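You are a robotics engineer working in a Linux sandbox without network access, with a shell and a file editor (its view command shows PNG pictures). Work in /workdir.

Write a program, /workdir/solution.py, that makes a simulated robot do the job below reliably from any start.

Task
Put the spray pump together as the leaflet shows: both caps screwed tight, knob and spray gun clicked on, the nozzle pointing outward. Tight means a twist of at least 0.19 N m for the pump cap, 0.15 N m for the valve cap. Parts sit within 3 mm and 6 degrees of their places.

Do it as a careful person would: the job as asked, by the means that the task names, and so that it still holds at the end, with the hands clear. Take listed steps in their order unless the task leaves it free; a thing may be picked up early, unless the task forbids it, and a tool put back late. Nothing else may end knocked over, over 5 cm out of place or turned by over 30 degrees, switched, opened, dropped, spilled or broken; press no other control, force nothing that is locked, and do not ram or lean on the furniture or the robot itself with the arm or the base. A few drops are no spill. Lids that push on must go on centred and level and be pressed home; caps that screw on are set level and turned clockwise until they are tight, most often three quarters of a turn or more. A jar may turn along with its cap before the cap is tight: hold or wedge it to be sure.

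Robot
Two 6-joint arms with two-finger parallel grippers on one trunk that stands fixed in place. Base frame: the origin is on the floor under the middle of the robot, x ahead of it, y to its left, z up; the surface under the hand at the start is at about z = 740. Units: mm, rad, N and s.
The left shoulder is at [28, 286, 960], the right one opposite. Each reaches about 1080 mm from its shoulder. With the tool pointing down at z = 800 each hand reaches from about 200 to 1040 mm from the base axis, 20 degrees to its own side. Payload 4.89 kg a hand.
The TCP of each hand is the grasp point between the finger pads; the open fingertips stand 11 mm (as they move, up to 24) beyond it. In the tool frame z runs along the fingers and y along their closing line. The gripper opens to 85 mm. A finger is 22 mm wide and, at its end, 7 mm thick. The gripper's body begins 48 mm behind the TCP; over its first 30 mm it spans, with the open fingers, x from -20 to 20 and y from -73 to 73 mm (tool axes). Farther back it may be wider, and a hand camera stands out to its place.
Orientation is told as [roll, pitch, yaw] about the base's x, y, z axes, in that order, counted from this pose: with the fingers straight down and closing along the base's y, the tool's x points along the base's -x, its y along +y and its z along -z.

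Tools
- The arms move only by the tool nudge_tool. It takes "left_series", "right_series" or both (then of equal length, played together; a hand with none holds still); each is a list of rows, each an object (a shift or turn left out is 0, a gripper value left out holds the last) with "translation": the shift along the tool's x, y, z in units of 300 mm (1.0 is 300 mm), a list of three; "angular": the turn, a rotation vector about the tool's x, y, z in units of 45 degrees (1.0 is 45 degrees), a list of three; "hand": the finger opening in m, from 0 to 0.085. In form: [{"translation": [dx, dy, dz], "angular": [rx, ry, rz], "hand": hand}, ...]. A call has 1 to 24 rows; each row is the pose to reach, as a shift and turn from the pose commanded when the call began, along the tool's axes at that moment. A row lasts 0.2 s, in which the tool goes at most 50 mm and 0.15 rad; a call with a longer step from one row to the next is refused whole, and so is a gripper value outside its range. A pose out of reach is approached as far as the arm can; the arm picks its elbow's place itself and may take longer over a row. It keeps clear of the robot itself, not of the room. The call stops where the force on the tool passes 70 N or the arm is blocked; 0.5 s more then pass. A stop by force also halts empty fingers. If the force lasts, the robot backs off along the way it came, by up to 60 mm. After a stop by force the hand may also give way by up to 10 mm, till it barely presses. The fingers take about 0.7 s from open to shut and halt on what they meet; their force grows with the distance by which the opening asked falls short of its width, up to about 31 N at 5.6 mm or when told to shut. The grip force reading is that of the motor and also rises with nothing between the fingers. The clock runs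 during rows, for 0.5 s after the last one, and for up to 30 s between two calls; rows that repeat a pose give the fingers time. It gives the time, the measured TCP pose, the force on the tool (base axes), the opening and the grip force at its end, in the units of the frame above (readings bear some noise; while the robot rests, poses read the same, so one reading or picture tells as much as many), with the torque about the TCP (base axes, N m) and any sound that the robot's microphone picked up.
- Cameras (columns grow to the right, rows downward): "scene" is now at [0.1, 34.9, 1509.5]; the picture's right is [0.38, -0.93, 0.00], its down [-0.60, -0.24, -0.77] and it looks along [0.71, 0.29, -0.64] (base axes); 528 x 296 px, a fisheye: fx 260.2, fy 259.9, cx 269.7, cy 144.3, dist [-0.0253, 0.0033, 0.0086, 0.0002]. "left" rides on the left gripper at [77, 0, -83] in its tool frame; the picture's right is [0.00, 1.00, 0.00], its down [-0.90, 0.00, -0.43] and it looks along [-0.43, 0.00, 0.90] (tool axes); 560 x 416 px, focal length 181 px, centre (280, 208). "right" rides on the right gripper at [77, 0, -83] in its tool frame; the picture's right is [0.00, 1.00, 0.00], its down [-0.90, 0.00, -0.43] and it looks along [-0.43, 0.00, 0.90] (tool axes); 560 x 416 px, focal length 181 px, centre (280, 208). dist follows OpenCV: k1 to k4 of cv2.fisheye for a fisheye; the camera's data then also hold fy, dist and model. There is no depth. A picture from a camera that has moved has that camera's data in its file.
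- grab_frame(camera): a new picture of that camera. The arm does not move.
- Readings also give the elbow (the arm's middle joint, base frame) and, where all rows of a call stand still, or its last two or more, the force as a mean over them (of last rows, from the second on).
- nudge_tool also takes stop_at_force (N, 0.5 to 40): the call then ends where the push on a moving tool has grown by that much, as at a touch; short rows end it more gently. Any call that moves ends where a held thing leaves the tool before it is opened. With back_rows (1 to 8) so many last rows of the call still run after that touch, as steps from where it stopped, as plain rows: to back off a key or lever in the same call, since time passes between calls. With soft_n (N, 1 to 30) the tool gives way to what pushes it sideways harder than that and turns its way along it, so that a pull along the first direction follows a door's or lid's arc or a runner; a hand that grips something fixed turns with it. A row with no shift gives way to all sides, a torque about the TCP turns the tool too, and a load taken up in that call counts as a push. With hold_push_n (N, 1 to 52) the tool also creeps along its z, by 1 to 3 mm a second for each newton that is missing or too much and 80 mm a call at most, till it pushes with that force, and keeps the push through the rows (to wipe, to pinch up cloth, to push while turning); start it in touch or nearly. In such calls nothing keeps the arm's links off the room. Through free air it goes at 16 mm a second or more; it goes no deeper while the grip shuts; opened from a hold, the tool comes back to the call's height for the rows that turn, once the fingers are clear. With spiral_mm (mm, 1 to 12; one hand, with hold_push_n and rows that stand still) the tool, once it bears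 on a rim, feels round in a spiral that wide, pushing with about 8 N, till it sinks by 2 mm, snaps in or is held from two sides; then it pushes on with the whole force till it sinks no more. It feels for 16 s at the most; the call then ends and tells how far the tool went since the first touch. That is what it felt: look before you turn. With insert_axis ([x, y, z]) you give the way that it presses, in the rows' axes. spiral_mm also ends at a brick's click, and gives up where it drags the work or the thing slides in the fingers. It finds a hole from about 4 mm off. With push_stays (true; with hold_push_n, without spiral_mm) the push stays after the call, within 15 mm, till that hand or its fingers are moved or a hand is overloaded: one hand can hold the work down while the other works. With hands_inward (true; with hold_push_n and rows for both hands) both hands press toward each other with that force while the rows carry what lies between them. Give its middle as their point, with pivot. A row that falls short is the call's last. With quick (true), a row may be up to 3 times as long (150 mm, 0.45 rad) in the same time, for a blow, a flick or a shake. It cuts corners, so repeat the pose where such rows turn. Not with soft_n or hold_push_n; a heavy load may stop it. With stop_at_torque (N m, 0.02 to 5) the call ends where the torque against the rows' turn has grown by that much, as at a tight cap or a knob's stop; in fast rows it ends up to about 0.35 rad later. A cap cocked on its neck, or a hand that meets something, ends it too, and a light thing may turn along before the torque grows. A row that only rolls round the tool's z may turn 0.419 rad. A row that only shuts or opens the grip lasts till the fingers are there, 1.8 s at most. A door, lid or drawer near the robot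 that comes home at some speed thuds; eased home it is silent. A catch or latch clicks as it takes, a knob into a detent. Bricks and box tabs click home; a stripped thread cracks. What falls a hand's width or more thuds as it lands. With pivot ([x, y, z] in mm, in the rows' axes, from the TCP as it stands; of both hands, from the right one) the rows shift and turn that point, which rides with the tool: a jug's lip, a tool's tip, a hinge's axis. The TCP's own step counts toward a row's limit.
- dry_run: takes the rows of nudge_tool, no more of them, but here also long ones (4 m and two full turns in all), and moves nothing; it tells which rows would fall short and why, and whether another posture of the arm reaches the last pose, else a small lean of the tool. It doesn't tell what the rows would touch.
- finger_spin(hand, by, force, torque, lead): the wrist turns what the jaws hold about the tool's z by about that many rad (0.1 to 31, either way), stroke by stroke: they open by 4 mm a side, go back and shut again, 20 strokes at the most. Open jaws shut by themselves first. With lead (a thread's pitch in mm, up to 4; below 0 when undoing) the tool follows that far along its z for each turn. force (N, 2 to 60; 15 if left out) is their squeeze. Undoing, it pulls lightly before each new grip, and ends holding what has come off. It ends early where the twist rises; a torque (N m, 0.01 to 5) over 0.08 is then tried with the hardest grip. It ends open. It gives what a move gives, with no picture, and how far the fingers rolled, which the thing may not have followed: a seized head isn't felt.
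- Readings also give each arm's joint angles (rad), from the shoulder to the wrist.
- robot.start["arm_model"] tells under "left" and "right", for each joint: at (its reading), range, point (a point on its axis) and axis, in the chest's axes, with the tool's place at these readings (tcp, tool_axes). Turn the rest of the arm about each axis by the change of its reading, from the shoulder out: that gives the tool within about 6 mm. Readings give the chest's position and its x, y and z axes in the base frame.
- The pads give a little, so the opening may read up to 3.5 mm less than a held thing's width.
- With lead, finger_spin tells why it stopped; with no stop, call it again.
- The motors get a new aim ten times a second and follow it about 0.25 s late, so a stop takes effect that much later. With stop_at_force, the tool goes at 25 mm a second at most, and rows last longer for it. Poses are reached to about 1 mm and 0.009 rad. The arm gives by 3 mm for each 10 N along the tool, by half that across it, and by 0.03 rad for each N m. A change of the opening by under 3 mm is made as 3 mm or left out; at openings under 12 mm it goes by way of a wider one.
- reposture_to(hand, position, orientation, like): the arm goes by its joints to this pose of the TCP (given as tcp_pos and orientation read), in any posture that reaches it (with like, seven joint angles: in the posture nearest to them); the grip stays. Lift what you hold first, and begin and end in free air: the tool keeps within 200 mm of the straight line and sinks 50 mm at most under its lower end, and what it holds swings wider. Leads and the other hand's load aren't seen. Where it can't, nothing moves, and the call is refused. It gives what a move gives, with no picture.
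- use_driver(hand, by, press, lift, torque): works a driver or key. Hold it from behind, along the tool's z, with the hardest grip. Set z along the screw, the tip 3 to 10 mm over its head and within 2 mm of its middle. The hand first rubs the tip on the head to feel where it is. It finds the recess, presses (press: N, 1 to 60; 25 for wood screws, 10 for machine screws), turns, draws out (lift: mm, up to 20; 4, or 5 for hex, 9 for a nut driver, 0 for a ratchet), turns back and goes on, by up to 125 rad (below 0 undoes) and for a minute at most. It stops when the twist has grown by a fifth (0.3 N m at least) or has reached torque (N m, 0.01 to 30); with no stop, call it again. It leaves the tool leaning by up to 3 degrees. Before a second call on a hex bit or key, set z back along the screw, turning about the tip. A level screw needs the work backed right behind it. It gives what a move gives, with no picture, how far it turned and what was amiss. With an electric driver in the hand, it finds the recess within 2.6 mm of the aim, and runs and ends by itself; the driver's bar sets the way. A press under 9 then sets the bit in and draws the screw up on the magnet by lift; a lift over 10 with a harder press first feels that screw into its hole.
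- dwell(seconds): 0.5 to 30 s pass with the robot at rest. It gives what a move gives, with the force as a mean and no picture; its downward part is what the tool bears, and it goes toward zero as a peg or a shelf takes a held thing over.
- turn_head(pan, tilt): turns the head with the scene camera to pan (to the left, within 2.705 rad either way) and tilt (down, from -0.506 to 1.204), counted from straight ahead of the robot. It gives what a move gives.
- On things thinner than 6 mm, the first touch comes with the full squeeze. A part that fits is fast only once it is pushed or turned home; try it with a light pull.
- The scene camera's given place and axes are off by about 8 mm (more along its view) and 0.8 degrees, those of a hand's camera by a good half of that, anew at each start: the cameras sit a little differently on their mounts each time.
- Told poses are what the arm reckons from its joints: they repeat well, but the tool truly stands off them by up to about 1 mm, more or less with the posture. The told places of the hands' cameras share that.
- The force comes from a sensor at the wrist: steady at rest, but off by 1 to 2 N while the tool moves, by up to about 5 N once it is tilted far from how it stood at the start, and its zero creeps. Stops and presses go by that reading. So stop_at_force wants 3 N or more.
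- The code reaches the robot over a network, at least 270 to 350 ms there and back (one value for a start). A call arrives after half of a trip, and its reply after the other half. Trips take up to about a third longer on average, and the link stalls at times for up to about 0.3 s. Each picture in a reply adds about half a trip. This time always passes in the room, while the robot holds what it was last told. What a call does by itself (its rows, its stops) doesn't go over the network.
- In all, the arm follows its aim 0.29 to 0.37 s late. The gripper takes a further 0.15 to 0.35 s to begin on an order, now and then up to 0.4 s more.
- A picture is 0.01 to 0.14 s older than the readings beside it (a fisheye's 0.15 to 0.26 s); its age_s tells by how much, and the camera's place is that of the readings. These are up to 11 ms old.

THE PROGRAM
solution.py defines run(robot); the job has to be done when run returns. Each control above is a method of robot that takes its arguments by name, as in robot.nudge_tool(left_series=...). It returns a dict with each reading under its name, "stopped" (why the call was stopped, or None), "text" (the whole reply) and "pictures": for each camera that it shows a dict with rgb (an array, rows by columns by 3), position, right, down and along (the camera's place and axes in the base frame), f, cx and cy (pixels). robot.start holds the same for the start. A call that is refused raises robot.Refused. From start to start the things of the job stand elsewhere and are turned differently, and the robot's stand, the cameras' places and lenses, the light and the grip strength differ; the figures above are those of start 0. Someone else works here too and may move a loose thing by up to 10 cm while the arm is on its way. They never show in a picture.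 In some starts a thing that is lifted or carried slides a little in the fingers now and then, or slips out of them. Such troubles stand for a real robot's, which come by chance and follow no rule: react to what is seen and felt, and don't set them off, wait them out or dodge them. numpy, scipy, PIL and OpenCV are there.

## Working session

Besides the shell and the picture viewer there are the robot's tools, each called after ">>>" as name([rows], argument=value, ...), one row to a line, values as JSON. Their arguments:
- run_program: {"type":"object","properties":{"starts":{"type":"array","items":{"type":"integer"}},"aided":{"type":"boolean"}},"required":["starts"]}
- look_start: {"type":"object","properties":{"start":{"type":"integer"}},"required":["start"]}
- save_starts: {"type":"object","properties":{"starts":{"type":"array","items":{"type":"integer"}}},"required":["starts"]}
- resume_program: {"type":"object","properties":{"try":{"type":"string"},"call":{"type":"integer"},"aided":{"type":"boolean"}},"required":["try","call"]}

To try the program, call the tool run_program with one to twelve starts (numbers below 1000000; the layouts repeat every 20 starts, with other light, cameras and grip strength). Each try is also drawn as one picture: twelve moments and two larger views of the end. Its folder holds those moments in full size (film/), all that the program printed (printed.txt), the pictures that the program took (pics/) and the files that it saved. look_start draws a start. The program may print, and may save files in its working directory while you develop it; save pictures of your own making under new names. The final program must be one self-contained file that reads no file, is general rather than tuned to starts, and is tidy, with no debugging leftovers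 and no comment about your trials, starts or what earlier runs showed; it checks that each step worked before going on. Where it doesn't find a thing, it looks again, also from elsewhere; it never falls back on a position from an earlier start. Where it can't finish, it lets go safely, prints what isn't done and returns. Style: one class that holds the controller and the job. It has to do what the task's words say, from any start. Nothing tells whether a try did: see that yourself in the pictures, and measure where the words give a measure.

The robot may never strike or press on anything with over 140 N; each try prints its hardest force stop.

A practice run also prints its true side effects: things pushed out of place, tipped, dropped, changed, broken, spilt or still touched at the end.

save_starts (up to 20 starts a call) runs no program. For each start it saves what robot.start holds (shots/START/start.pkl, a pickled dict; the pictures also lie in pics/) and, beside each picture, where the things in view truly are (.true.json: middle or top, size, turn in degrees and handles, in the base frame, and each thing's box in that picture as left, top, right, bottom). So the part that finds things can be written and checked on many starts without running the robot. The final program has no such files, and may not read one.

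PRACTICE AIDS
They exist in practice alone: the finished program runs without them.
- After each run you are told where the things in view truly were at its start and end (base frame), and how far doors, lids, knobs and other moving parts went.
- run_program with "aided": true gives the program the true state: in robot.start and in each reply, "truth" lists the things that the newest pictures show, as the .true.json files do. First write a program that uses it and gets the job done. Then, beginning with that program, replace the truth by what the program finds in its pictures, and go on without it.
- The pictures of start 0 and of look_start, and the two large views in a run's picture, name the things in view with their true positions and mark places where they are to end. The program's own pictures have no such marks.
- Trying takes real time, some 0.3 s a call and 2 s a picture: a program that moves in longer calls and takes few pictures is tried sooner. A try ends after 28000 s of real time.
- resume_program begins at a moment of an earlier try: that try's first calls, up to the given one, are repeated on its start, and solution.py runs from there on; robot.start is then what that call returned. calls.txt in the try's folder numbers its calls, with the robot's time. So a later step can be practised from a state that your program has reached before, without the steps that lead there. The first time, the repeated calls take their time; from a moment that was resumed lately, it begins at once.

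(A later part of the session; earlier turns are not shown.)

```bash
cd /workdir && cat src/60_grasp.py src/70_job.py
```

```text
    # ---------------------------------------------------------------- grasping

    def grip(self, name, end, lean, spin, side=1, higher=0):
        """A grip on a part's top or foot, leaning from its axis about the closing line: the tool in the part's frame."""
        width, tips, offset = getattr(PARTS[name], end)
        rotation = self.turn(Z, spin) @ (FINGERS_DOWN if end == "top" else np.eye(3)) @ self.turn(Y, lean)
        bite = min(max(width / 2 - 2, 3), 9) if abs(lean) > 45 else 7
        back = higher + bite * np.cos(np.radians(lean)) + 11 * abs(np.sin(np.radians(lean)))
        position = (tips + (back if end == "top" else -back)) * Z + rotation @ (0, side * offset, bite - self.fingertip(width))
        return Record(end=end, lean=lean, width=width, offset=side * offset, tool=self.frame(position, rotation))

    def approach_boxes(self, width, opening):
        """What the hand sweeps as it comes in along its axis and shuts."""
        boxes = np.vstack([self.hand_boxes(min(opening, 85)), self.hand_boxes(width)[:8]])
        boxes[:, 0, 2] = -290
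        return boxes

    def fouls_nozzle(self, name, grip):
        return name == "spray gun" and self.gap(grip.tool, self.hand_boxes(grip.width + 18),
                                                self.skin(self.solids(name, np.eye(4))[1:], 4)) < 2

    def plan_grasp(self, name, shunned):
        """The hand, grip and opening that leave the most room, with the least lean."""
        pose = self.loose[name]
        hand = "left" if self.local(self.tank, pose[:3, 3])[1] > 0 else "right"
        self.park(OTHER[hand])
        points = self.obstacles(hand, name)
        points = points[np.linalg.norm(points - pose[:3, 3], axis=1) < 450]
        level = self.local(self.frame(rotation=pose[:3, :3]), Z if abs(pose[2, 2]) < 0.998 else X)
        spins = np.degrees(np.arctan2(level[1], level[0])) + np.arange(0, 360, 15)
        ways = [("top", lean) for lean in (0, -12, 12, -25, 25)] + [("foot", s * a) for s in (1, -1) for a in (90, 78, 65, 30)]
        best = Record(cost=np.inf)
        for (end, lean), spin, side in product(ways, spins, (1, -1) if name == "gasket" else (1,)):
            grip = self.grip(name, end, lean, spin, side)
            tool = pose @ grip.tool
            tilt = self.angle(-Z, tool[:3, 2])
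            if tilt > 36 or self.fouls_nozzle(name, grip):
                continue
            effort = (0.2 * tilt + 0.15 * (abs(lean) if end == "top" else 120 - abs(lean))
                      + 0.012 * abs(self.arm(hand, tool).twist)
                      + 4 * sum(np.abs(tool[:3, :3] - old[:3, :3]).max() < 0.4 for old in shunned))
            tips = self.place(tool, [(x, y * grip.width / 2, self.fingertip(grip.width)) for x in (-11, 11) for y in (-1, 1)])
            sunk = (self.ground(tips) + 1.2 - tips[:, 2]).max()
            if sunk > 3 or effort - 12 > best.cost:
                continue
            tool = self.shifted(tool, max(sunk, 0) * Z)
            for spare in (16,) if name == "gasket" else (20, 10):
                boxes = self.approach_boxes(grip.width, grip.width + spare)
                room = min(self.clearance(hand, self.shifted(tool, up * Z), boxes, points)
                           for up in ((0, 40, 80, 120) if tilt > 5 else (0,)))
                cost = effort + 3 * (spare == 10) - min(room, 12) - min(room, 4) + 4
                if room > 1.5 and cost < best.cost:
                    best = Record(cost=cost, hand=hand, grip=grip, own=np.linalg.inv(pose) @ tool, room=room,
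                                  opening=grip.width + spare, boxes=boxes)
        if np.isinf(best.cost):
            raise RuntimeError("there is no room to grasp it")
        return best

    def stands_still(self, name, plan, views):
        """Looks again on the way to a part and sharpens its pose; false if the plan no longer holds."""
        before = self.loose[name]
        self.review(views[-1:], name)
        if self.loose[name] is not before or not self.is_known(name):
            return False
        others = self.surroundings(name)
        found = self.refine(name, before, views, others)
        if found.merit < SURE or len(views) == 2:
            found = self.search(name, views, True)
            if found.pose is None:
                self.doubtful.add(name)
                return False
        self.loose[name] = found.pose
        change = np.linalg.inv(before) @ found.pose
        return (np.linalg.norm(change[:3, 3]) < 8 and Rotation.from_matrix(change[:3, :3]).magnitude() < 0.2
                and self.clearance(plan.hand, found.pose @ plan.own, plan.boxes, self.obstacles(plan.hand, name))
                > min(plan.room, 4) - 1.5)

    def is_home(self, name, pose, slack=0):
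        own = np.linalg.inv(self.seat(name)) @ pose
        return np.hypot(*own[:2, 3]) < 3 and -2.5 < own[2, 3] < 2.5 + slack and self.angle(own[:3, 2], Z) < 5

    def pick(self, name):
        """Finds a part and takes it up; leaves it if it turns out to sit in its place."""
        shunned, part = [], PARTS[name]
        for _ in range(2 * ATTEMPTS):
            if not self.is_known(name):
                self.recall(name)
            if not hasattr(part, "clicks") and self.is_home(name, self.loose[name], part.touch - part.seat):
                return
            plan = self.plan_grasp(name, shunned)
            hand = plan.hand
            reach = self.local(plan.own, self.skin(self.solids(name, np.eye(4)), 200))[:, 2].min()
            back = self.frame((reach - self.fingertip(plan.opening) - 12) * Z)
            self.travel(hand, self.raised(self.loose[name] @ plan.own @ back, plan.boxes, CLEAR_HEIGHT + 25), plan.opening)
            views = [self.look(hand)]
            if not self.stands_still(name, plan, views):
                continue
            self.go(hand, self.loose[name] @ plan.own @ back, plan.opening, 20)
            views.append(self.look(hand))
            if not self.stands_still(name, plan, views):
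                continue
            goal = self.loose[name] @ plan.own
            self.move(hand, goal @ back, 12, rest=1)
            self.feel(hand, goal, 4)
            arrived = np.linalg.norm((self.tool[hand] - goal)[:3, 3]) < 2.5
            view = self.look(hand)
            if arrived and self.agreement(name, self.loose[name], [view], self.surroundings(name), 3)[0] > 0.3:
                self.set_opening(hand, 0)
                if abs(self.opening(hand) - plan.grip.width) < 4:
                    return self.take(name, hand, plan.grip, self.loose.pop(name))
                self.set_opening(hand, plan.opening)
            shunned.append(goal)
            self.go(hand, goal @ back, stride=12)
        raise RuntimeError("it could not be grasped")

    def recall(self, name):
        """Looks for a part around the place where it was last known, then everywhere."""
        views = []
        if name in self.loose:
            x, y, _ = self.local(self.tank, self.loose[name][:3, 3])
            hand = "left" if y > 0 else "right"
            self.park(OTHER[hand])
            for dx, dy in ((0, 50), (90, -30)):
                spot = (np.clip(x + dx, -110, 130), y + dy * SIDE[hand], 250)
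                self.travel(hand, self.upright_tool(self.place(self.tank, spot)), 85)
                views.append(self.look(hand))
            self.review(views, name)
        if not self.is_known(name):
            self.survey(name, views)

    def take(self, name, hand, grip, pose):
        """Notes a part as held: shutting has centred it between the pads and squared it to them."""
        own = np.linalg.inv(self.tool[hand]) @ pose
        pinch = self.place(own, (grip.tool @ self.frame((0, -grip.offset, self.fingertip(grip.width) - 7)))[2, 3] * Z)
        squared = self.unit(own[:3, 2] * (1, 0, 1))
        own = self.swung(own, self.turn(self.unit(np.cross(own[:3, 2], squared)), self.angle(own[:3, 2], squared)), pinch)
        self.held = Record(name=name, hand=hand, end=grip.end, pose=self.shifted(own, (-grip.offset - pinch[1]) * Y))

    def measure_held(self, view):
        """Fits the held part's pose in the fingers, where it may have slid or swung."""
        held, tool = self.held, view.tool
        pivot, pose = self.place(tool, (0, 0, self.fingertip(view.opening) - 7)), tool @ held.pose
        points, _, normals = self.contour(view, self.solids(held.name, pose))
        slides = np.array(list(product(np.arange(-9, 9.1, 1.5), np.arange(-6, 19, 1.5), np.arange(-30, 31, 2.5))))
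        turns = Rotation.from_rotvec(slides[:, 2:] * tool[:3, 1], degrees=True).as_matrix()
        shifts = slides[:, :1] * tool[:3, 0] + slides[:, 1:2] * tool[:3, 2]
        moved = (points[::2] - pivot) @ turns.transpose(0, 2, 1) + (pivot + shifts)[:, None]
        unlikely = (0.0015 * np.abs(slides[:, 2]) + 0.002 * np.linalg.norm(shifts, axis=1)
                    + 0.006 * np.linalg.norm(shifts[:, :2], axis=1) + 0.01 * np.maximum(shifts[:, 2], 0))
        merit = self.edge_merit(view, self.project(view, moved), normals[::2]) - unlikely
        trials = [(pose, 0)] + [(self.shifted(self.swung(pose, turns[k], pivot), shifts[k]), 0.05 + unlikely[k])
                                for k in np.argsort(-merit)[:12:3]]
        sway = 3 if held.name == "gasket" else 0.6
        best = Record(merit=-1)
        for start, doubt in trials:
            spread = (1, 1.5, 1.5, sway, 2, 6) if doubt or held.name == "gasket" else (0.5, 0.7, 0.5, sway, 0.5, 6)
            if held.end == "foot":
                spread = (1.5, 0.7, 1.5, 6, 2, 1)
            fitted, support = self.fit(lambda p: self.solids(held.name, p), start, [view], spread, tool[:3, :3], pivot)
            merit = support + 0.4 * self.likeness(view, self.solids(held.name, fitted), ()).score - doubt
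            if merit > best.merit:
                best = Record(merit=merit, pose=fitted, support=support, slid=doubt > 0)
        held.pose = np.linalg.inv(tool) @ best.pose
        return best

    # ---------------------------------------------------------------- passing a part from hand to hand

    def plan_handover(self):
        """Where the hands meet, leaning toward each other, so that the free one can grip the part's top."""
        name, giver = self.held.name, self.held.hand
        taker, own = OTHER[giver], np.linalg.inv(self.held.pose)
        giving = self.box_skin(own, self.hand_boxes(self.opening(giver)), 4)
        points = self.obstacles(giver)
        points = points[points[:, 2] < self.tank[2, 3] + 262]
        here = self.local(self.tank, self.tool[giver][:3, 3])
        spots = [self.place(self.tank, (-30, np.sign(here[1]) * y, z)) for z in (110, 150, 190) for y in (230, 290)]
        closing = np.degrees(np.arctan2(own[1, 1], own[0, 1])) - 90
        best = Record(cost=np.inf)
        for lean, spin, side, higher in product((0, -25, 25), closing + np.arange(0, 360, 15),
                                                (1, -1) if name == "gasket" else (1,), (0, 2, 4, 6, 9)):
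            grip = self.grip(name, "top", lean, spin, side, higher)
            apart = self.angle(own[:3, 2], grip.tool[:3, 2])
            boxes = self.approach_boxes(grip.width, grip.width + 16)
            effort = 0.2 * abs(lean) + 0.6 * higher + 4 * abs(own[:3, 1] @ grip.tool[:3, 1]) + 0.1 * max(apart - 90, 0)
            if (effort > best.cost or apart > 135 or PARTS[name].top[1] + higher > PARTS[name].length - 4
                    or self.fouls_nozzle(name, grip) or self.gap(grip.tool, boxes, giving) < 2.5):
                continue
            down, across = self.unit(own[:3, 2] + grip.tool[:3, 2]), self.unit(own[:3, 2] - grip.tool[:3, 2])
            for (rank, spot), azimuth in product(enumerate(spots), (0, 20, -20)):
                toward = self.turn(Z, azimuth) @ Y * -SIDE[giver]
                rotation = np.array([-Z, toward, np.cross(-Z, toward)]).T @ [down, across, np.cross(down, across)]
                pose = self.frame(spot - rotation @ own[:3, 3], rotation)
                twists = [abs(self.arm(h, pose @ t).twist) for h, t in ((giver, own), (taker, grip.tool))]
                cost = effort + 0.3 * rank + 0.03 * abs(azimuth) + 0.004 * sum(twists)
                if cost < best.cost and all(self.clearance(h, self.shifted(pose @ t, up * Z), b, points) > 20
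                                            for h, t, b in ((giver, own, self.bulk(giver)), (taker, grip.tool, boxes))
                                            for up in (0, 50)):
                    best = Record(cost=cost, pose=pose, grip=grip)
        if np.isinf(best.cost):
            raise RuntimeError("the other hand has no room to take it")
        return best

    def hand_over(self):
        """Passes a part that is held by its foot to the other hand, which grips its top."""
        name, giver = self.held.name, self.held.hand
        taker = OTHER[giver]
        for _ in range(3):
            plan = self.plan_handover()
            planned = self.held.pose
            self.travel(giver, plan.pose @ np.linalg.inv(planned))
            self.measure_held(self.look(giver))
            if np.linalg.norm(self.middle(name, self.held.pose) - self.middle(name, planned)) < 2:
                break
        grip, pose = plan.grip, self.tool[giver] @ self.held.pose
        back = self.frame((PARTS[name].top[1] - PARTS[name].length - 16) * Z)
        self.travel(taker, pose @ grip.tool @ back @ self.frame(-70 * Z), grip.width + 16)
        self.go(taker, pose @ grip.tool @ back, stride=15)
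        view = self.look(taker)
        view.holder = giver
        pose = self.fit(lambda p: self.solids(name, p), pose, [view], (1.5, 1.5, 1, 1.5, 1.5, 3), pose[:3, :3],
                        self.middle(name, pose), reaches=(5, 3, 2, 1.5, 1.2))[0]
        self.move(taker, pose @ grip.tool @ back, 12, rest=1)
        self.feel(taker, pose @ grip.tool, 4)
        if np.linalg.norm((self.tool[taker] - pose @ grip.tool)[:3, 3]) < 3:
            self.set_opening(taker, 0)
        if abs(self.opening(taker) - grip.width) > 4:
            self.set_opening(taker, grip.width + 16)
            self.go(taker, self.tool[taker] @ back @ self.frame(-70 * Z), stride=15)
            raise RuntimeError("the other hand missed it")
        self.check_held()
        self.take(name, taker, grip, pose)
        self.set_opening(giver, self.opening(giver) + 16)
        self.go(giver, self.tool[giver] @ self.frame(-90 * Z), stride=15)
        self.park(giver)

    # ---------------------------------------------------------------- fitting the parts

    def mouth_xy(self, name):
        """Where the neck, or the last part that stands up from it, takes the named part."""
        below = {"piston": "barrel", "pump cap": "piston", "knob": "piston", "spray gun": "suction tube"}.get(name)
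        if below is None:
            return self.seat(name)[:2, 3]
        return self.place(self.tank @ self.fitted[below], PARTS[below].length * Z)[:2]

    def plan_seating(self):
        """The turn about its own axis in which the held part goes home with the most room for the hand."""
        name, hand, own = self.held.name, self.held.hand, np.linalg.inv(self.held.pose)
        points, boxes = self.obstacles(hand), self.approach_boxes(self.opening(hand), self.opening(hand) + 12)
        points = points[np.linalg.norm((points - self.seat(name)[:3, 3])[:, :2], axis=1) > 26]

        def merit(rotation):
            tool = self.frame(self.seat(name)[:3, 3], rotation) @ own
            return min(self.clearance(hand, tool, boxes, points), 10) - 0.01 * abs(self.arm(hand, tool).twist)

        turns = [self.seat(name)[:3, :3] @ self.turn(Z, spin) for spin in range(0, 1 if name == "spray gun" else 360, 10)]
        return max(turns, key=merit)

    def carry(self, goal):
        """Takes the held part to a pose, round the tank rather than over its necks."""
        hand = self.held.hand
        tool = goal @ np.linalg.inv(self.held.pose)
        here, there = (self.local(self.tank, p[:3, 3]) for p in (self.tool[hand] @ self.held.pose, goal))
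        if abs(here[1] - there[1]) > 60 and (here[1] - there[1]) * there[1] <= 0:
            aside = self.tank[:3, 0] * (95 if here[0] > 60 else -105)
            self.travel(hand, self.raised(self.shifted(tool, aside), self.bulk(hand)))
        self.travel(hand, tool)

    def insert(self):
        """Lowers the held part into or onto its neck until it rests there."""
        name, hand = self.held.name, self.held.hand
        part, floor = PARTS[name], self.tank[2, 3]
        rotation = self.plan_seating()

        def tool_at(height):
            return self.frame((*self.mouth_xy(name), floor + height), rotation) @ np.linalg.inv(self.held.pose)

        def foot(tool):
            return (tool @ self.held.pose)[2, 3] - floor

        self.carry(self.frame((*self.mouth_xy(name), floor + part.mouth + 22), rotation))
        for attempt in range(3):
            for _ in range(3):
                view = self.look(hand)
                slid = self.measure_held(view).slid
                self.follow_tank(view, self.solids(name, view.tool @ self.held.pose))
                if not slid:
                    break
                self.go(hand, tool_at(part.mouth + 22), stride=12)
            self.aim(hand, tool_at(part.mouth + 4), self.held.pose[:3, 3])
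            for _ in range(3):
                self.feel(hand, self.shifted(self.tool[hand], (part.touch - 3 - foot(self.tool[hand])) * Z), 5, 4)
                if foot(self.tool[hand]) < part.touch + 2:
                    return
                before = foot(self.tool[hand])
                if foot(self.press(hand, 9, spiral_mm=3 + attempt)) > before - 1.5:
                    break
            self.go(hand, self.shifted(self.tool[hand], (part.mouth + 22 - foot(self.tool[hand])) * Z), stride=12)
        raise RuntimeError("it does not go in")

    def click_on(self):
        self.clicked = False
        for force in (22, 32, 42):
            self.press(self.held.hand, force)
            if self.clicked:
                return
        raise RuntimeError("it did not click")

    def release(self):
        """Lets go of the held part and lifts the hand clear of it."""
        name, hand = self.held.name, self.held.hand
        self.loose[name], self.held = self.tool[hand] @ self.held.pose, None
        self.set_opening(hand, self.opening(hand) + (7 if name == "gasket" else 12))
        top = self.skin(self.solids(name, self.loose[name]), 200)[:, 2].max()
        self.go(hand, self.raised(self.tool[hand], self.bulk(hand), top + 15 - self.tank[2, 3]), stride=12)

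    def inspect(self, name, height):
        """The pose of a part that should sit on its neck with its foot at that height, as the camera sees it."""
        hand, part = self.active_hand(), PARTS[name]
        pose = self.frame((*self.mouth_xy(name), self.tank[2, 3] + height), self.seat(name)[:3, :3])
        yaw = self.arm(hand, self.tool[hand]).yaw
        above = self.place(pose, (part.length + 50) * Z)
        self.travel(hand, self.upright_tool(above, yaw), 85)
        view = self.look(hand)
        self.loose[name] = pose
        self.follow_tank(view, self.solids(name, pose))
        others = self.surroundings(name)
        pose, support = self.fit(lambda p: self.solids(name, p), pose, [view], (0.8, 0.8, 2, 1, 1, 8),
                                 pivot=self.place(pose, part.length * Z), others=others)
        colour = self.likeness(view, self.solids(name, pose), others).score
        if support < 0.4 or colour < 0.4 or abs(pose[2, 3] - self.tank[2, 3] - height) > 2.5:
            self.doubtful.add(name)
            raise RuntimeError("it does not sit in its place")
        self.loose[name] = pose
        return pose

    def screw(self, name):
        """Turns a cap that rests on its neck until it is tight."""
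        hand, part = self.active_hand(), PARTS[name]
        width, tips, _ = part.top
        foot = np.r_[self.seat(name)[:2, 3], self.loose[name][2, 3]]
        grip = self.upright_tool(foot + (tips + self.fingertip(width)) * Z, self.arm(hand, self.tool[hand]).yaw)
        self.go(hand, self.shifted(grip, (part.length - tips + 8) * Z), width + 14, 20)
        self.aim(hand, self.shifted(grip, (part.length - tips + 6) * Z), np.zeros(3))
        self.feel(hand, grip, 4)
        self.set_opening(hand, 0)
        if abs(self.opening(hand) - width) > 3:
            raise RuntimeError("the fingers missed it")
        self.press(hand, 6)
        for _ in range(5):
            if self.call("finger_spin", hand=hand, by=8.0, force=20, torque=part.torque, lead=part.pitch)["stopped"]:
                break
        self.set_opening(hand, width + 12)
        self.go(hand, self.shifted(self.tool[hand], (part.length - tips + 12) * Z), stride=12)
        top = self.feel_height(hand, self.place(self.seat(name), part.length * Z), 0.5 * width, 0)
        self.go(hand, self.shifted(self.tool[hand], 25 * Z), stride=12)
        if abs(top - self.seat(name)[2, 3] - part.length) > 1.5:
            raise RuntimeError("it has not gone all the way down")

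    def set_down(self):
        """Puts the held part down on a free spot of the board."""
        name, hand = self.held.name, self.held.hand
        tool, boxes, points = self.tool[hand], self.bulk(hand, self.opening(hand) + 14), self.obstacles(hand)
        tool = self.upright_tool(tool[:3, 3], self.arm(hand, tool).yaw)
        tool = self.shifted(tool, (self.tank[2, 3] - self.lowest(tool, boxes)) * Z)
        spots = [self.place(self.tank, (x, y * SIDE[hand], tool[2, 3] - self.tank[2, 3]))
                 for y in (220, 280, 160, 330) for x in (-60, -110, 0, 60)]
        goal = max((self.frame(spot, tool[:3, :3]) for spot in spots), key=lambda p: self.clearance(hand, p, boxes, points))
        self.travel(hand, self.shifted(goal, 20 * Z))
        self.feel(hand, self.shifted(goal, -12 * Z), 4, 3)
        self.release()

    def install(self, name):
        part = PARTS[name]
        self.pick(name)
        if self.held:
            hand = self.held.hand
            self.go(hand, self.raised(self.tool[hand], self.bulk(hand)), stride=25)
            self.measure_held(self.look(hand))
            if self.held.end == "foot":
                self.hand_over()
            self.insert()
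            if hasattr(part, "clicks"):
                self.click_on()
            self.release()
        if hasattr(part, "torque"):
            self.inspect(name, part.touch)
            self.screw(name)
        pose = self.inspect(name, part.seat)
        del self.loose[name]
        self.fitted[name] = np.linalg.inv(self.tank) @ pose

    def recover(self):
        """Frees the hands after a setback."""
        try:
            if self.held:
                self.park(OTHER[self.held.hand])
                self.set_down()
        except (RuntimeError, self.robot.Refused) as setback:
            print(f"putting it down: {setback}")

    def assemble(self):
        self.go("right", self.upright_tool((560, -430, TABLE_HEIGHT + 350)))
        views = [self.calibrate("left")]
        self.park("left")
        views.append(self.calibrate("right"))
        self.survey(self.next_part(), views)
        for name in PARTS:
            for _ in range(ATTEMPTS):
                try:
                    self.install(name)
                    break
                except (RuntimeError, self.robot.Refused) as setback:
                    print(f"{name}: {setback}")
                    self.recover()
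            else:
                break
        for hand in HANDS:
            self.park(hand)
        left = [name for name in PARTS if name not in self.fitted]
        print("Not done: " + ", ".join(left) if left else "The spray pump is put together.")


def run(robot):
    PumpAssembly(robot).assemble()
```

```bash
cd /workdir && cat dev.py off.py t2.py t3.py t4.py tr.py; ls runs; ls runs/011_start1 | head -80; cat slips.py
```

```text
import pickle, traceback, time, os
np.set_printoptions(precision=1, suppress=True, linewidth=170)
TN={'relief valve':'relief valve','valve cap':'valve cap','gasket':'neck gasket','barrel':'pump barrel','piston':'pump piston','pump cap':'pump cap','knob':'pump knob','suction tube':'suction tube','spray gun':'spray gun'}
LOG=open('log.txt','w',buffering=1); _print=print
def log(*a): _print(*a,file=LOG)
def print(*a): log('PRINT',*a); _print(*a)
class Spy:
    def __init__(s,r): s.r=r; s.start=r.start; s.Refused=r.Refused; s.T={}; s.n=0; s.clock=r.start['clock']; s.up(r.start)
    def up(s,r):
        for t in r.get('truth') or []: s.T[t['name']]=t
        s.clock=r.get('clock',s.clock)
    def __getattr__(s,k):
        def f(**a):
            s.n+=1
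            try: r=getattr(s.r,k)(**a)
            except s.Refused as e: log('  REFUSED',s.n,k,e); raise
            s.up(r); st=r.get('stopped')
            if st and 'changed by as much' not in st: log('  !!',s.n,s.clock,st[:160])
            for l in r['text'].split('\n'):
                if l.startswith('heard') or 'short' in l or 'spiral' in l or 'rolled' in l or 'first touch' in l: log('  !!',s.n,s.clock,l[:200])
            return r
        return f
class Dev(PumpAssembly):
    def err(s,n,pose):
        t=s.robot.T.get(TN[n])
        if t is None or pose is None: return ''
        c=s.place(pose,[18.5,0,30.5]) if n=='spray gun' else s.middle(n,pose)
        return f"err {c-t['centre']} tilt {s.angle(pose[:3,2],Z):.1f}/{t['tilt']}"+(f" yaw {np.degrees(np.arctan2(pose[1,0],pose[0,0])):.1f}/{t['yaw']}" if n=='spray gun' else '')
    def say(s,*a): log(f'[{s.robot.n} {s.robot.clock:.0f}s]',*a)
    def state(s): return {k:v for k,v in vars(s).items() if k not in('robot','readings')}
    def look(s,hand):
        v=super().look(hand); who=traceback.extract_stack()[-2].name
        pickle.dump(({**vars(v),'rgb':v.rgb.astype(np.uint8),'log':None},s.state(),dict(s.robot.T)),open(f'{s.robot.n:04d}_{who}.pkl','wb')); return v
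    def calibrate(s,h):
        v=super().calibrate(h); t=s.robot.T.get('pump tank')
        s.say('cal',h,s.tank[:3,3]-(np.r_[t['centre'][:2],752] if t else 0),'yaw %.2f'%np.degrees(np.arctan2(s.tank[1,0],s.tank[0,0])),s.mount[h][:3,3]); return v
    def search(s,n,views,th):
        t=time.process_time(); b=super().search(n,views,th)
        s.say(' search',n,len(views),'merit %.2f'%b.merit,'%.2f %.2f'%(b.colour,b.support) if b.pose is not None else 'NONE',s.local(s.tank,b.pose[:3,3]) if b.pose is not None else '',s.err(n,b.pose),'%.1fs'%(time.process_time()-t)); return b
    def plan_grasp(s,n,sh):
        p=super().plan_grasp(n,sh); a=s.arm(p.hand,s.loose[n]@p.own); s.say(' plan',n,p.hand,p.grip.end,p.grip.lean,'yaw %.0f'%a.yaw,a.lean,'room %.1f'%p.room,'open',p.opening); return p
    def stands_still(s,n,p,v):
        r=super().stands_still(n,p,v)
        if not r: s.say(' REPLAN',n,len(v))
        return r
    def take(s,n,h,g,pose):
        super().take(n,h,g,pose); s.say(' take',n,h,'w',s.opening(h),s.held.pose[:3,3],s.err(n,s.tool[h]@s.held.pose))
    def measure_held(s,v):
        o=s.held.pose; b=super().measure_held(v); s.say(' held','SLID' if b.slid else '','%.2f %.2f'%(b.merit,b.support),'w',v.opening,'d',(s.held.pose-o)[:3,3],'%.1f'%s.angle(o[:3,2],s.held.pose[:3,2]),s.err(s.held.name,b.pose)); return b
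    def plan_handover(s):
        t=time.process_time(); p=super().plan_handover(); h=s.held.hand; a=s.arm(OTHER[h],p.pose@p.grip.tool); b=s.arm(h,p.pose@np.linalg.inv(s.held.pose))
        s.say(' handover',s.local(s.tank,p.pose[:3,3]),'cost %.1f'%p.cost,p.grip.lean,p.grip.tool[:3,3],'giver',b.lean,'%.0f'%b.twist,'taker',a.lean,'%.0f'%a.twist,'%.1fs'%(time.process_time()-t)); return p
    def feel(s,h,g,*a):
        r=super().feel(h,g,*a)
        if s.held and s.held.hand==h:
            t=s.robot.T.get(TN[s.held.name],{}); s.say(' feel',r,'foot',s.local(s.tank,(s.tool[h]@s.held.pose)[:3,3]),'F',s.readings[h+'_wrist_force'],t.get('foot_top_z'))
        elif r: s.say(' touch',(s.tool[h]-g)[:3,3],'F',s.readings[h+'_wrist_force'])
        return r
    def press(s,h,f,**k):
        r=super().press(h,f,**k); s.say(' press',f,k,s.local(s.tank,(r@s.held.pose)[:3,3]) if s.held else '','F',s.readings[h+'_wrist_force']); return r
    def follow_tank(s,v,o=()):
        a=s.tank; super().follow_tank(v,o); t=s.robot.T.get('pump tank'); s.say(' tank d',(s.tank-a)[:2,3],'err',s.tank[:2,3]-t['centre'][:2] if t else '','yaw %.1f'%np.degrees(np.arctan2(s.tank[1,0],s.tank[0,0])))
    def feel_height(s,*a):
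        r=super().feel_height(*a); s.say(' height %.1f'%r); return r
    def inspect(s,n,h):
        try: return super().inspect(n,h)
        finally: s.say(' inspect',n,h,s.local(s.tank,s.loose[n][:3,3]),s.err(n,s.loose[n]),s.robot.T.get(TN[n],{}).get('foot_top_z'),'%.2f %.2f'%(getattr(s,'q',(0,0))))
    def fit(s,*a,**k):
        r=super().fit(*a,**k); s.q=(r[1],0); return r
    def likeness(s,*a,**k):
        r=super().likeness(*a,**k); s.q=(getattr(s,'q',(0,0))[0],r.score); return r
    def install(s,n):
        s.say('INSTALL',n); pickle.dump(s.state(),open(f'state_{s.robot.n:04d}.pkl','wb'))
        try: super().install(n)
        except Exception:
            log('   '+' < '.join(f'{f.name}:{f.lineno}' for f in traceback.extract_tb(__import__('sys').exc_info()[2])[::-1])); raise
def run(robot):
    j=Dev(Spy(robot))
    try: j.assemble()
    except Exception: log(traceback.format_exc()); _print(traceback.format_exc()[-600:])
    j.say('END')
import build,pickle,glob,time,numpy as np,cv2,os
np.set_printoptions(precision=2,suppress=True,linewidth=170)
exec(compile(build.source(),'src','exec'),globals())
def job():
    j=PumpAssembly.__new__(PumpAssembly); j.mount={h:np.eye(4) for h in HANDS}; j.tank=None; j.loose={}; j.fitted={}; j.doubtful=set(); j.held=None; j.white={h:None for h in HANDS}; return j
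def oldviews(j,pat):
    out=[]
    for f in sorted(glob.glob(pat)):
        p,pose,r,T=pickle.load(open(f,'rb')); h=os.path.basename(f).split('_')[1]
        v=j.make_view(h,p,j.frame(*pose),r[h+'_grip_width']); v.T=T; v.name=f; out.append(v)
    return out
def draw(j,v,solids,half=60,sc=4,others=(),text=''):
    _,uv,_=j.contour(v,solids,others)
    c=j.project(v,np.mean([j.place(s[2],[0,0,s[0][:,1].mean()]) for s in solids],0)).round().astype(int).clip(0,[559,415])
    im=cv2.copyMakeBorder(v.rgb[...,::-1].astype(np.uint8),300,300,300,300,0)[c[1]+300-half:c[1]+300+half,c[0]+300-half:c[0]+300+half]
    im=cv2.resize(im,None,fx=sc,fy=sc,interpolation=cv2.INTER_CUBIC); im=(255*(im/255.)**0.7).astype(np.uint8)
    for u in (uv-c+half+.5)*sc-.5: cv2.circle(im,(int(u[0]*16),int(u[1]*16)),14,(0,255,0),-1,cv2.LINE_AA,4)
    im=cv2.rotate(im,cv2.ROTATE_180); cv2.putText(im,text,(3,14),0,0.45,(0,255,255),1); return im
def grid(ims,cols,out='/workdir/pics/a.png'):
    ims=[cv2.resize(i,ims[0].shape[1::-1]) for i in ims]
    while len(ims)%cols: ims.append(np.zeros_like(ims[0]))
    cv2.imwrite(out,np.vstack([np.hstack(ims[i:i+cols]) for i in range(0,len(ims),cols)]))
def yaw(T): return np.degrees(np.arctan2(T[1,0],T[0,0]))
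def six(T): return np.r_[T[:3,3],Rotation.from_matrix(T[:3,:3]).as_rotvec(degrees=True)]
TN={'relief valve':'relief valve','valve cap':'valve cap','gasket':'neck gasket','barrel':'pump barrel','piston':'pump piston','pump cap':'pump cap','knob':'pump knob','suction tube':'suction tube','spray gun':'spray gun'}
def truepose(j,n,T):
    t=T[TN[n]]; c=np.array(t['centre'],float)
    if n=='spray gun':
        a=np.radians(t['yaw']); x=np.array([np.cos(a),np.sin(a),0]); z=np.array([np.sin(a),-np.cos(a),0]); R=np.array([x,np.cross(z,x),z]).T@j.turn(Z,-12)
        p=c-18.5*x-30.5*z; p[2]=752+15.5; return j.frame(p,R)
    if t['tilt']>3: return None
    return j.frame([c[0],c[1],t['foot_top_z'][0]])
def caljob(s):
    j=job(); j.mount,j.tank=pickle.load(open('/workdir/cal9.pkl','rb'))[s]; return j
from off import *
import sys
ims=[]
for s in map(int,sys.argv[1:]):
    j=caljob(s); vs=[]
    for h in HANDS:
        c=oldviews(j,f'runs/009_start{s}/*{h}_cal.pkl'); j.balance_white(c)
        vs+=c[:1]+oldviews(j,f'runs/009_start{s}/*{h}_over.pkl')
    T=vs[-1].T
    for n in ['piston','suction tube','knob','spray gun','valve cap','gasket','pump cap','barrel','relief valve']:
        t=time.time(); b=j.search(n,vs); P=truepose(j,n,T)
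        if b.pose is None: print(s,n,'none',round(time.time()-t,1)); continue
        j.loose[n]=b.pose
        print(s,'%-13s'%n,b.pose[:3,3]-P[:3,3],round(j.angle(b.pose[:3,2],P[:3,2]),1),np.array([b.merit,b.colour,b.support]),round(time.time()-t,1))
from off import *
ims=[]
for s in (2,3,4):
    j=caljob(s)
    for h in HANDS: j.balance_white(oldviews(j,f'runs/009_start{s}/*{h}_cal.pkl'))
    for n in TN:
        g=oldviews(j,f'runs/009_start{s}/*{TN[n]}_grip.pkl'); v=oldviews(j,f'runs/009_start{s}/*{TN[n]}_held.pkl')
        if not v or v[0].opening<5 or n=='gasket': continue
        g,v=g[0],v[0]; P=truepose(j,n,g.T)
        if P is None: continue
        P=v.tool@np.linalg.inv(g.tool)@P
        Q,q=j.fit(lambda p:j.solids(n,p),P,[v],(1.5,0.7,3,1,4,6),v.tool[:3,:3],j.place(v.tool,[0,0,12]),reaches=(5,3,2,1.5,1.2))
        f=j.likeness(v,j.solids(n,Q),[],0)
        t=v.T[TN[n]]
        print(s,'%-13s'%n,six(np.linalg.inv(v.tool)@Q)[:3]-six(np.linalg.inv(v.tool)@P)[:3],round(j.angle(P[:3,2],Q[:3,2]),1),'| mid-true',j.middle(n,Q)-t['centre'],t['tilt'],round(j.angle(Q[:3,2],Z),1),np.array([q,f.score,f.share]))
        ims.append(draw(j,v,j.solids(n,Q),half=75,sc=2,text=f'{s} {n}'))
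grid(ims,6)
from off import *
from tr import truth
import sys
for s in range(20):
    T=truth(s); j=job(); j.tank=j.frame([*T['pump tank']['centre'][:2],752]); j.readings={h+'_grip_width':85 for h in HANDS}; j.tool={h:j.parking(h) for h in HANDS}
    for n in TN:
        if TN[n] in T:
            P=truepose(j,n,T)
            if P is not None: j.loose[n]=P
    out=[]; t=time.time()
    for n in PARTS:
        if n in j.loose:
            try:
                p=j.plan_grasp(n,[]); a=j.arm(p.hand,j.loose[n]@p.own); out.append(f"{n[:3]}:{p.hand[0]} {p.grip.lean} y{a.yaw:.0f} r{p.room:.0f}"+('n' if p.opening<p.grip.width+12 else ''))
                if n=='spray gun':
                    j.tool[p.hand]=j.loose[n]@p.own; j.readings[p.hand+'_grip_width']=30; j.take(n,p.hand,p.grip,j.loose.pop(n)); q=j.plan_handover(); out.append(f'ho {q.cost:.1f} {j.local(j.tank,q.pose[:3,3]).round()}')
            except RuntimeError as e: out.append(n+' FAIL '+str(e))
            j.loose.pop(n,0)
        j.fitted[n]=np.linalg.inv(j.tank)@j.seat(n)
    print(s,' | '.join(out),round(time.time()-t,1))
import json, numpy as np
def truth(s):
    d={}
    for c in ['scene','left','right']:
        for t in json.load(open(f'shots/{s}/pics/000_{c}.true.json'))['things']:
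            d[t['name']]=t
    return d
if __name__=='__main__':
    names=['neck gasket','pump barrel','pump piston','pump cap','pump knob','suction tube','relief valve','valve cap','spray gun']
    alln=set()
    for s in range(20):
        d=truth(s); alln|=set(d)
        t=d['pump tank']; a=np.radians(t['yaw']+90); R=np.array([[np.cos(a),np.sin(a)],[-np.sin(a),np.cos(a)]])
        print(s,'tank',t['centre'],t['yaw']+90,t['size'],[ (n,d[n]['centre'],d[n]['size']) for n in d if n not in names and n!='pump tank'])
        print('   ',' '.join(f"{n.split()[-1] if n not in('pump cap','valve cap') else n[0]+'cap'}:{(R@(np.array(d[n]['centre'][:2])-t['centre'][:2])).round().astype(int).tolist()}" + (f"y{d[n]['yaw']:.0f}t{d[n]['tilt']}" if n=='spray gun' or d[n]['tilt'] else '') if n in d else n+':?' for n in names))
    print(alln)
002_start1
003_start1
004_start1
005_start1
006_start1
007_start1
008_start2
008_start3
008_start4
008_start5
009_start2
009_start3
009_start4
009_start5
010_start1
011_start1
011_start2
011_start5
011_start6
0003_calibrate.pkl
0005_calibrate.pkl
0007_calibrate.pkl
0009_calibrate.pkl
0011_calibrate.pkl
0013_calibrate.pkl
0020_calibrate.pkl
0022_calibrate.pkl
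0024_calibrate.pkl
0026_calibrate.pkl
0028_calibrate.pkl
0030_calibrate.pkl
0036_survey.pkl
0038_survey.pkl
0040_survey.pkl
0043_survey.pkl
0045_survey.pkl
0047_survey.pkl
0050_pick.pkl
0052_pick.pkl
0055_pick.pkl
0058_install.pkl
0061_insert.pkl
0068_inspect.pkl
0070_pick.pkl
0072_pick.pkl
0075_pick.pkl
0078_install.pkl
0081_insert.pkl
0083_insert.pkl
0091_insert.pkl
0099_insert.pkl
0101_insert.pkl
0112_inspect.pkl
0128_inspect.pkl
0130_pick.pkl
0132_pick.pkl
0135_pick.pkl
0138_install.pkl
0141_insert.pkl
0147_inspect.pkl
0149_pick.pkl
0151_pick.pkl
0154_pick.pkl
0160_pick.pkl
0162_pick.pkl
0165_pick.pkl
0171_pick.pkl
0173_pick.pkl
0176_pick.pkl
0182_pick.pkl
0184_pick.pkl
0187_pick.pkl
0193_pick.pkl
0195_pick.pkl
0198_pick.pkl
0204_pick.pkl
0206_pick.pkl
0209_pick.pkl
0211_recall.pkl
0213_recall.pkl
calls.txt
film
film.png
log.txt
pics
printed.txt
solution.py
state_0047.pkl
state_0068.pkl
state_0128.pkl
state_0147.pkl
state_0214.pkl
import sys,re,numpy as np
for fn in sys.argv[1:]:
    cur=None
    for l in open(fn):
        m=re.search(r'in hand \[(.*?)\] (\S+) (\S+)',l)
        if not m: continue
        v=np.array(m.group(1).split(),float); w=float(re.search(r' w (\S+)',l).group(1))
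        if 'gripped' in l: cur=(l.split('gripped ')[1].split(' [')[0],v,w,float(m.group(2)))
        elif np.linalg.norm(v-cur[1])>1.6 or abs(w-cur[2])>1 or abs(float(m.group(2))-cur[3])>1: print(fn[5:15],cur[0],l.split('[')[0],'d',(v-cur[1]).round(1),'w',cur[2],w,'tilt',m.group(2))
```

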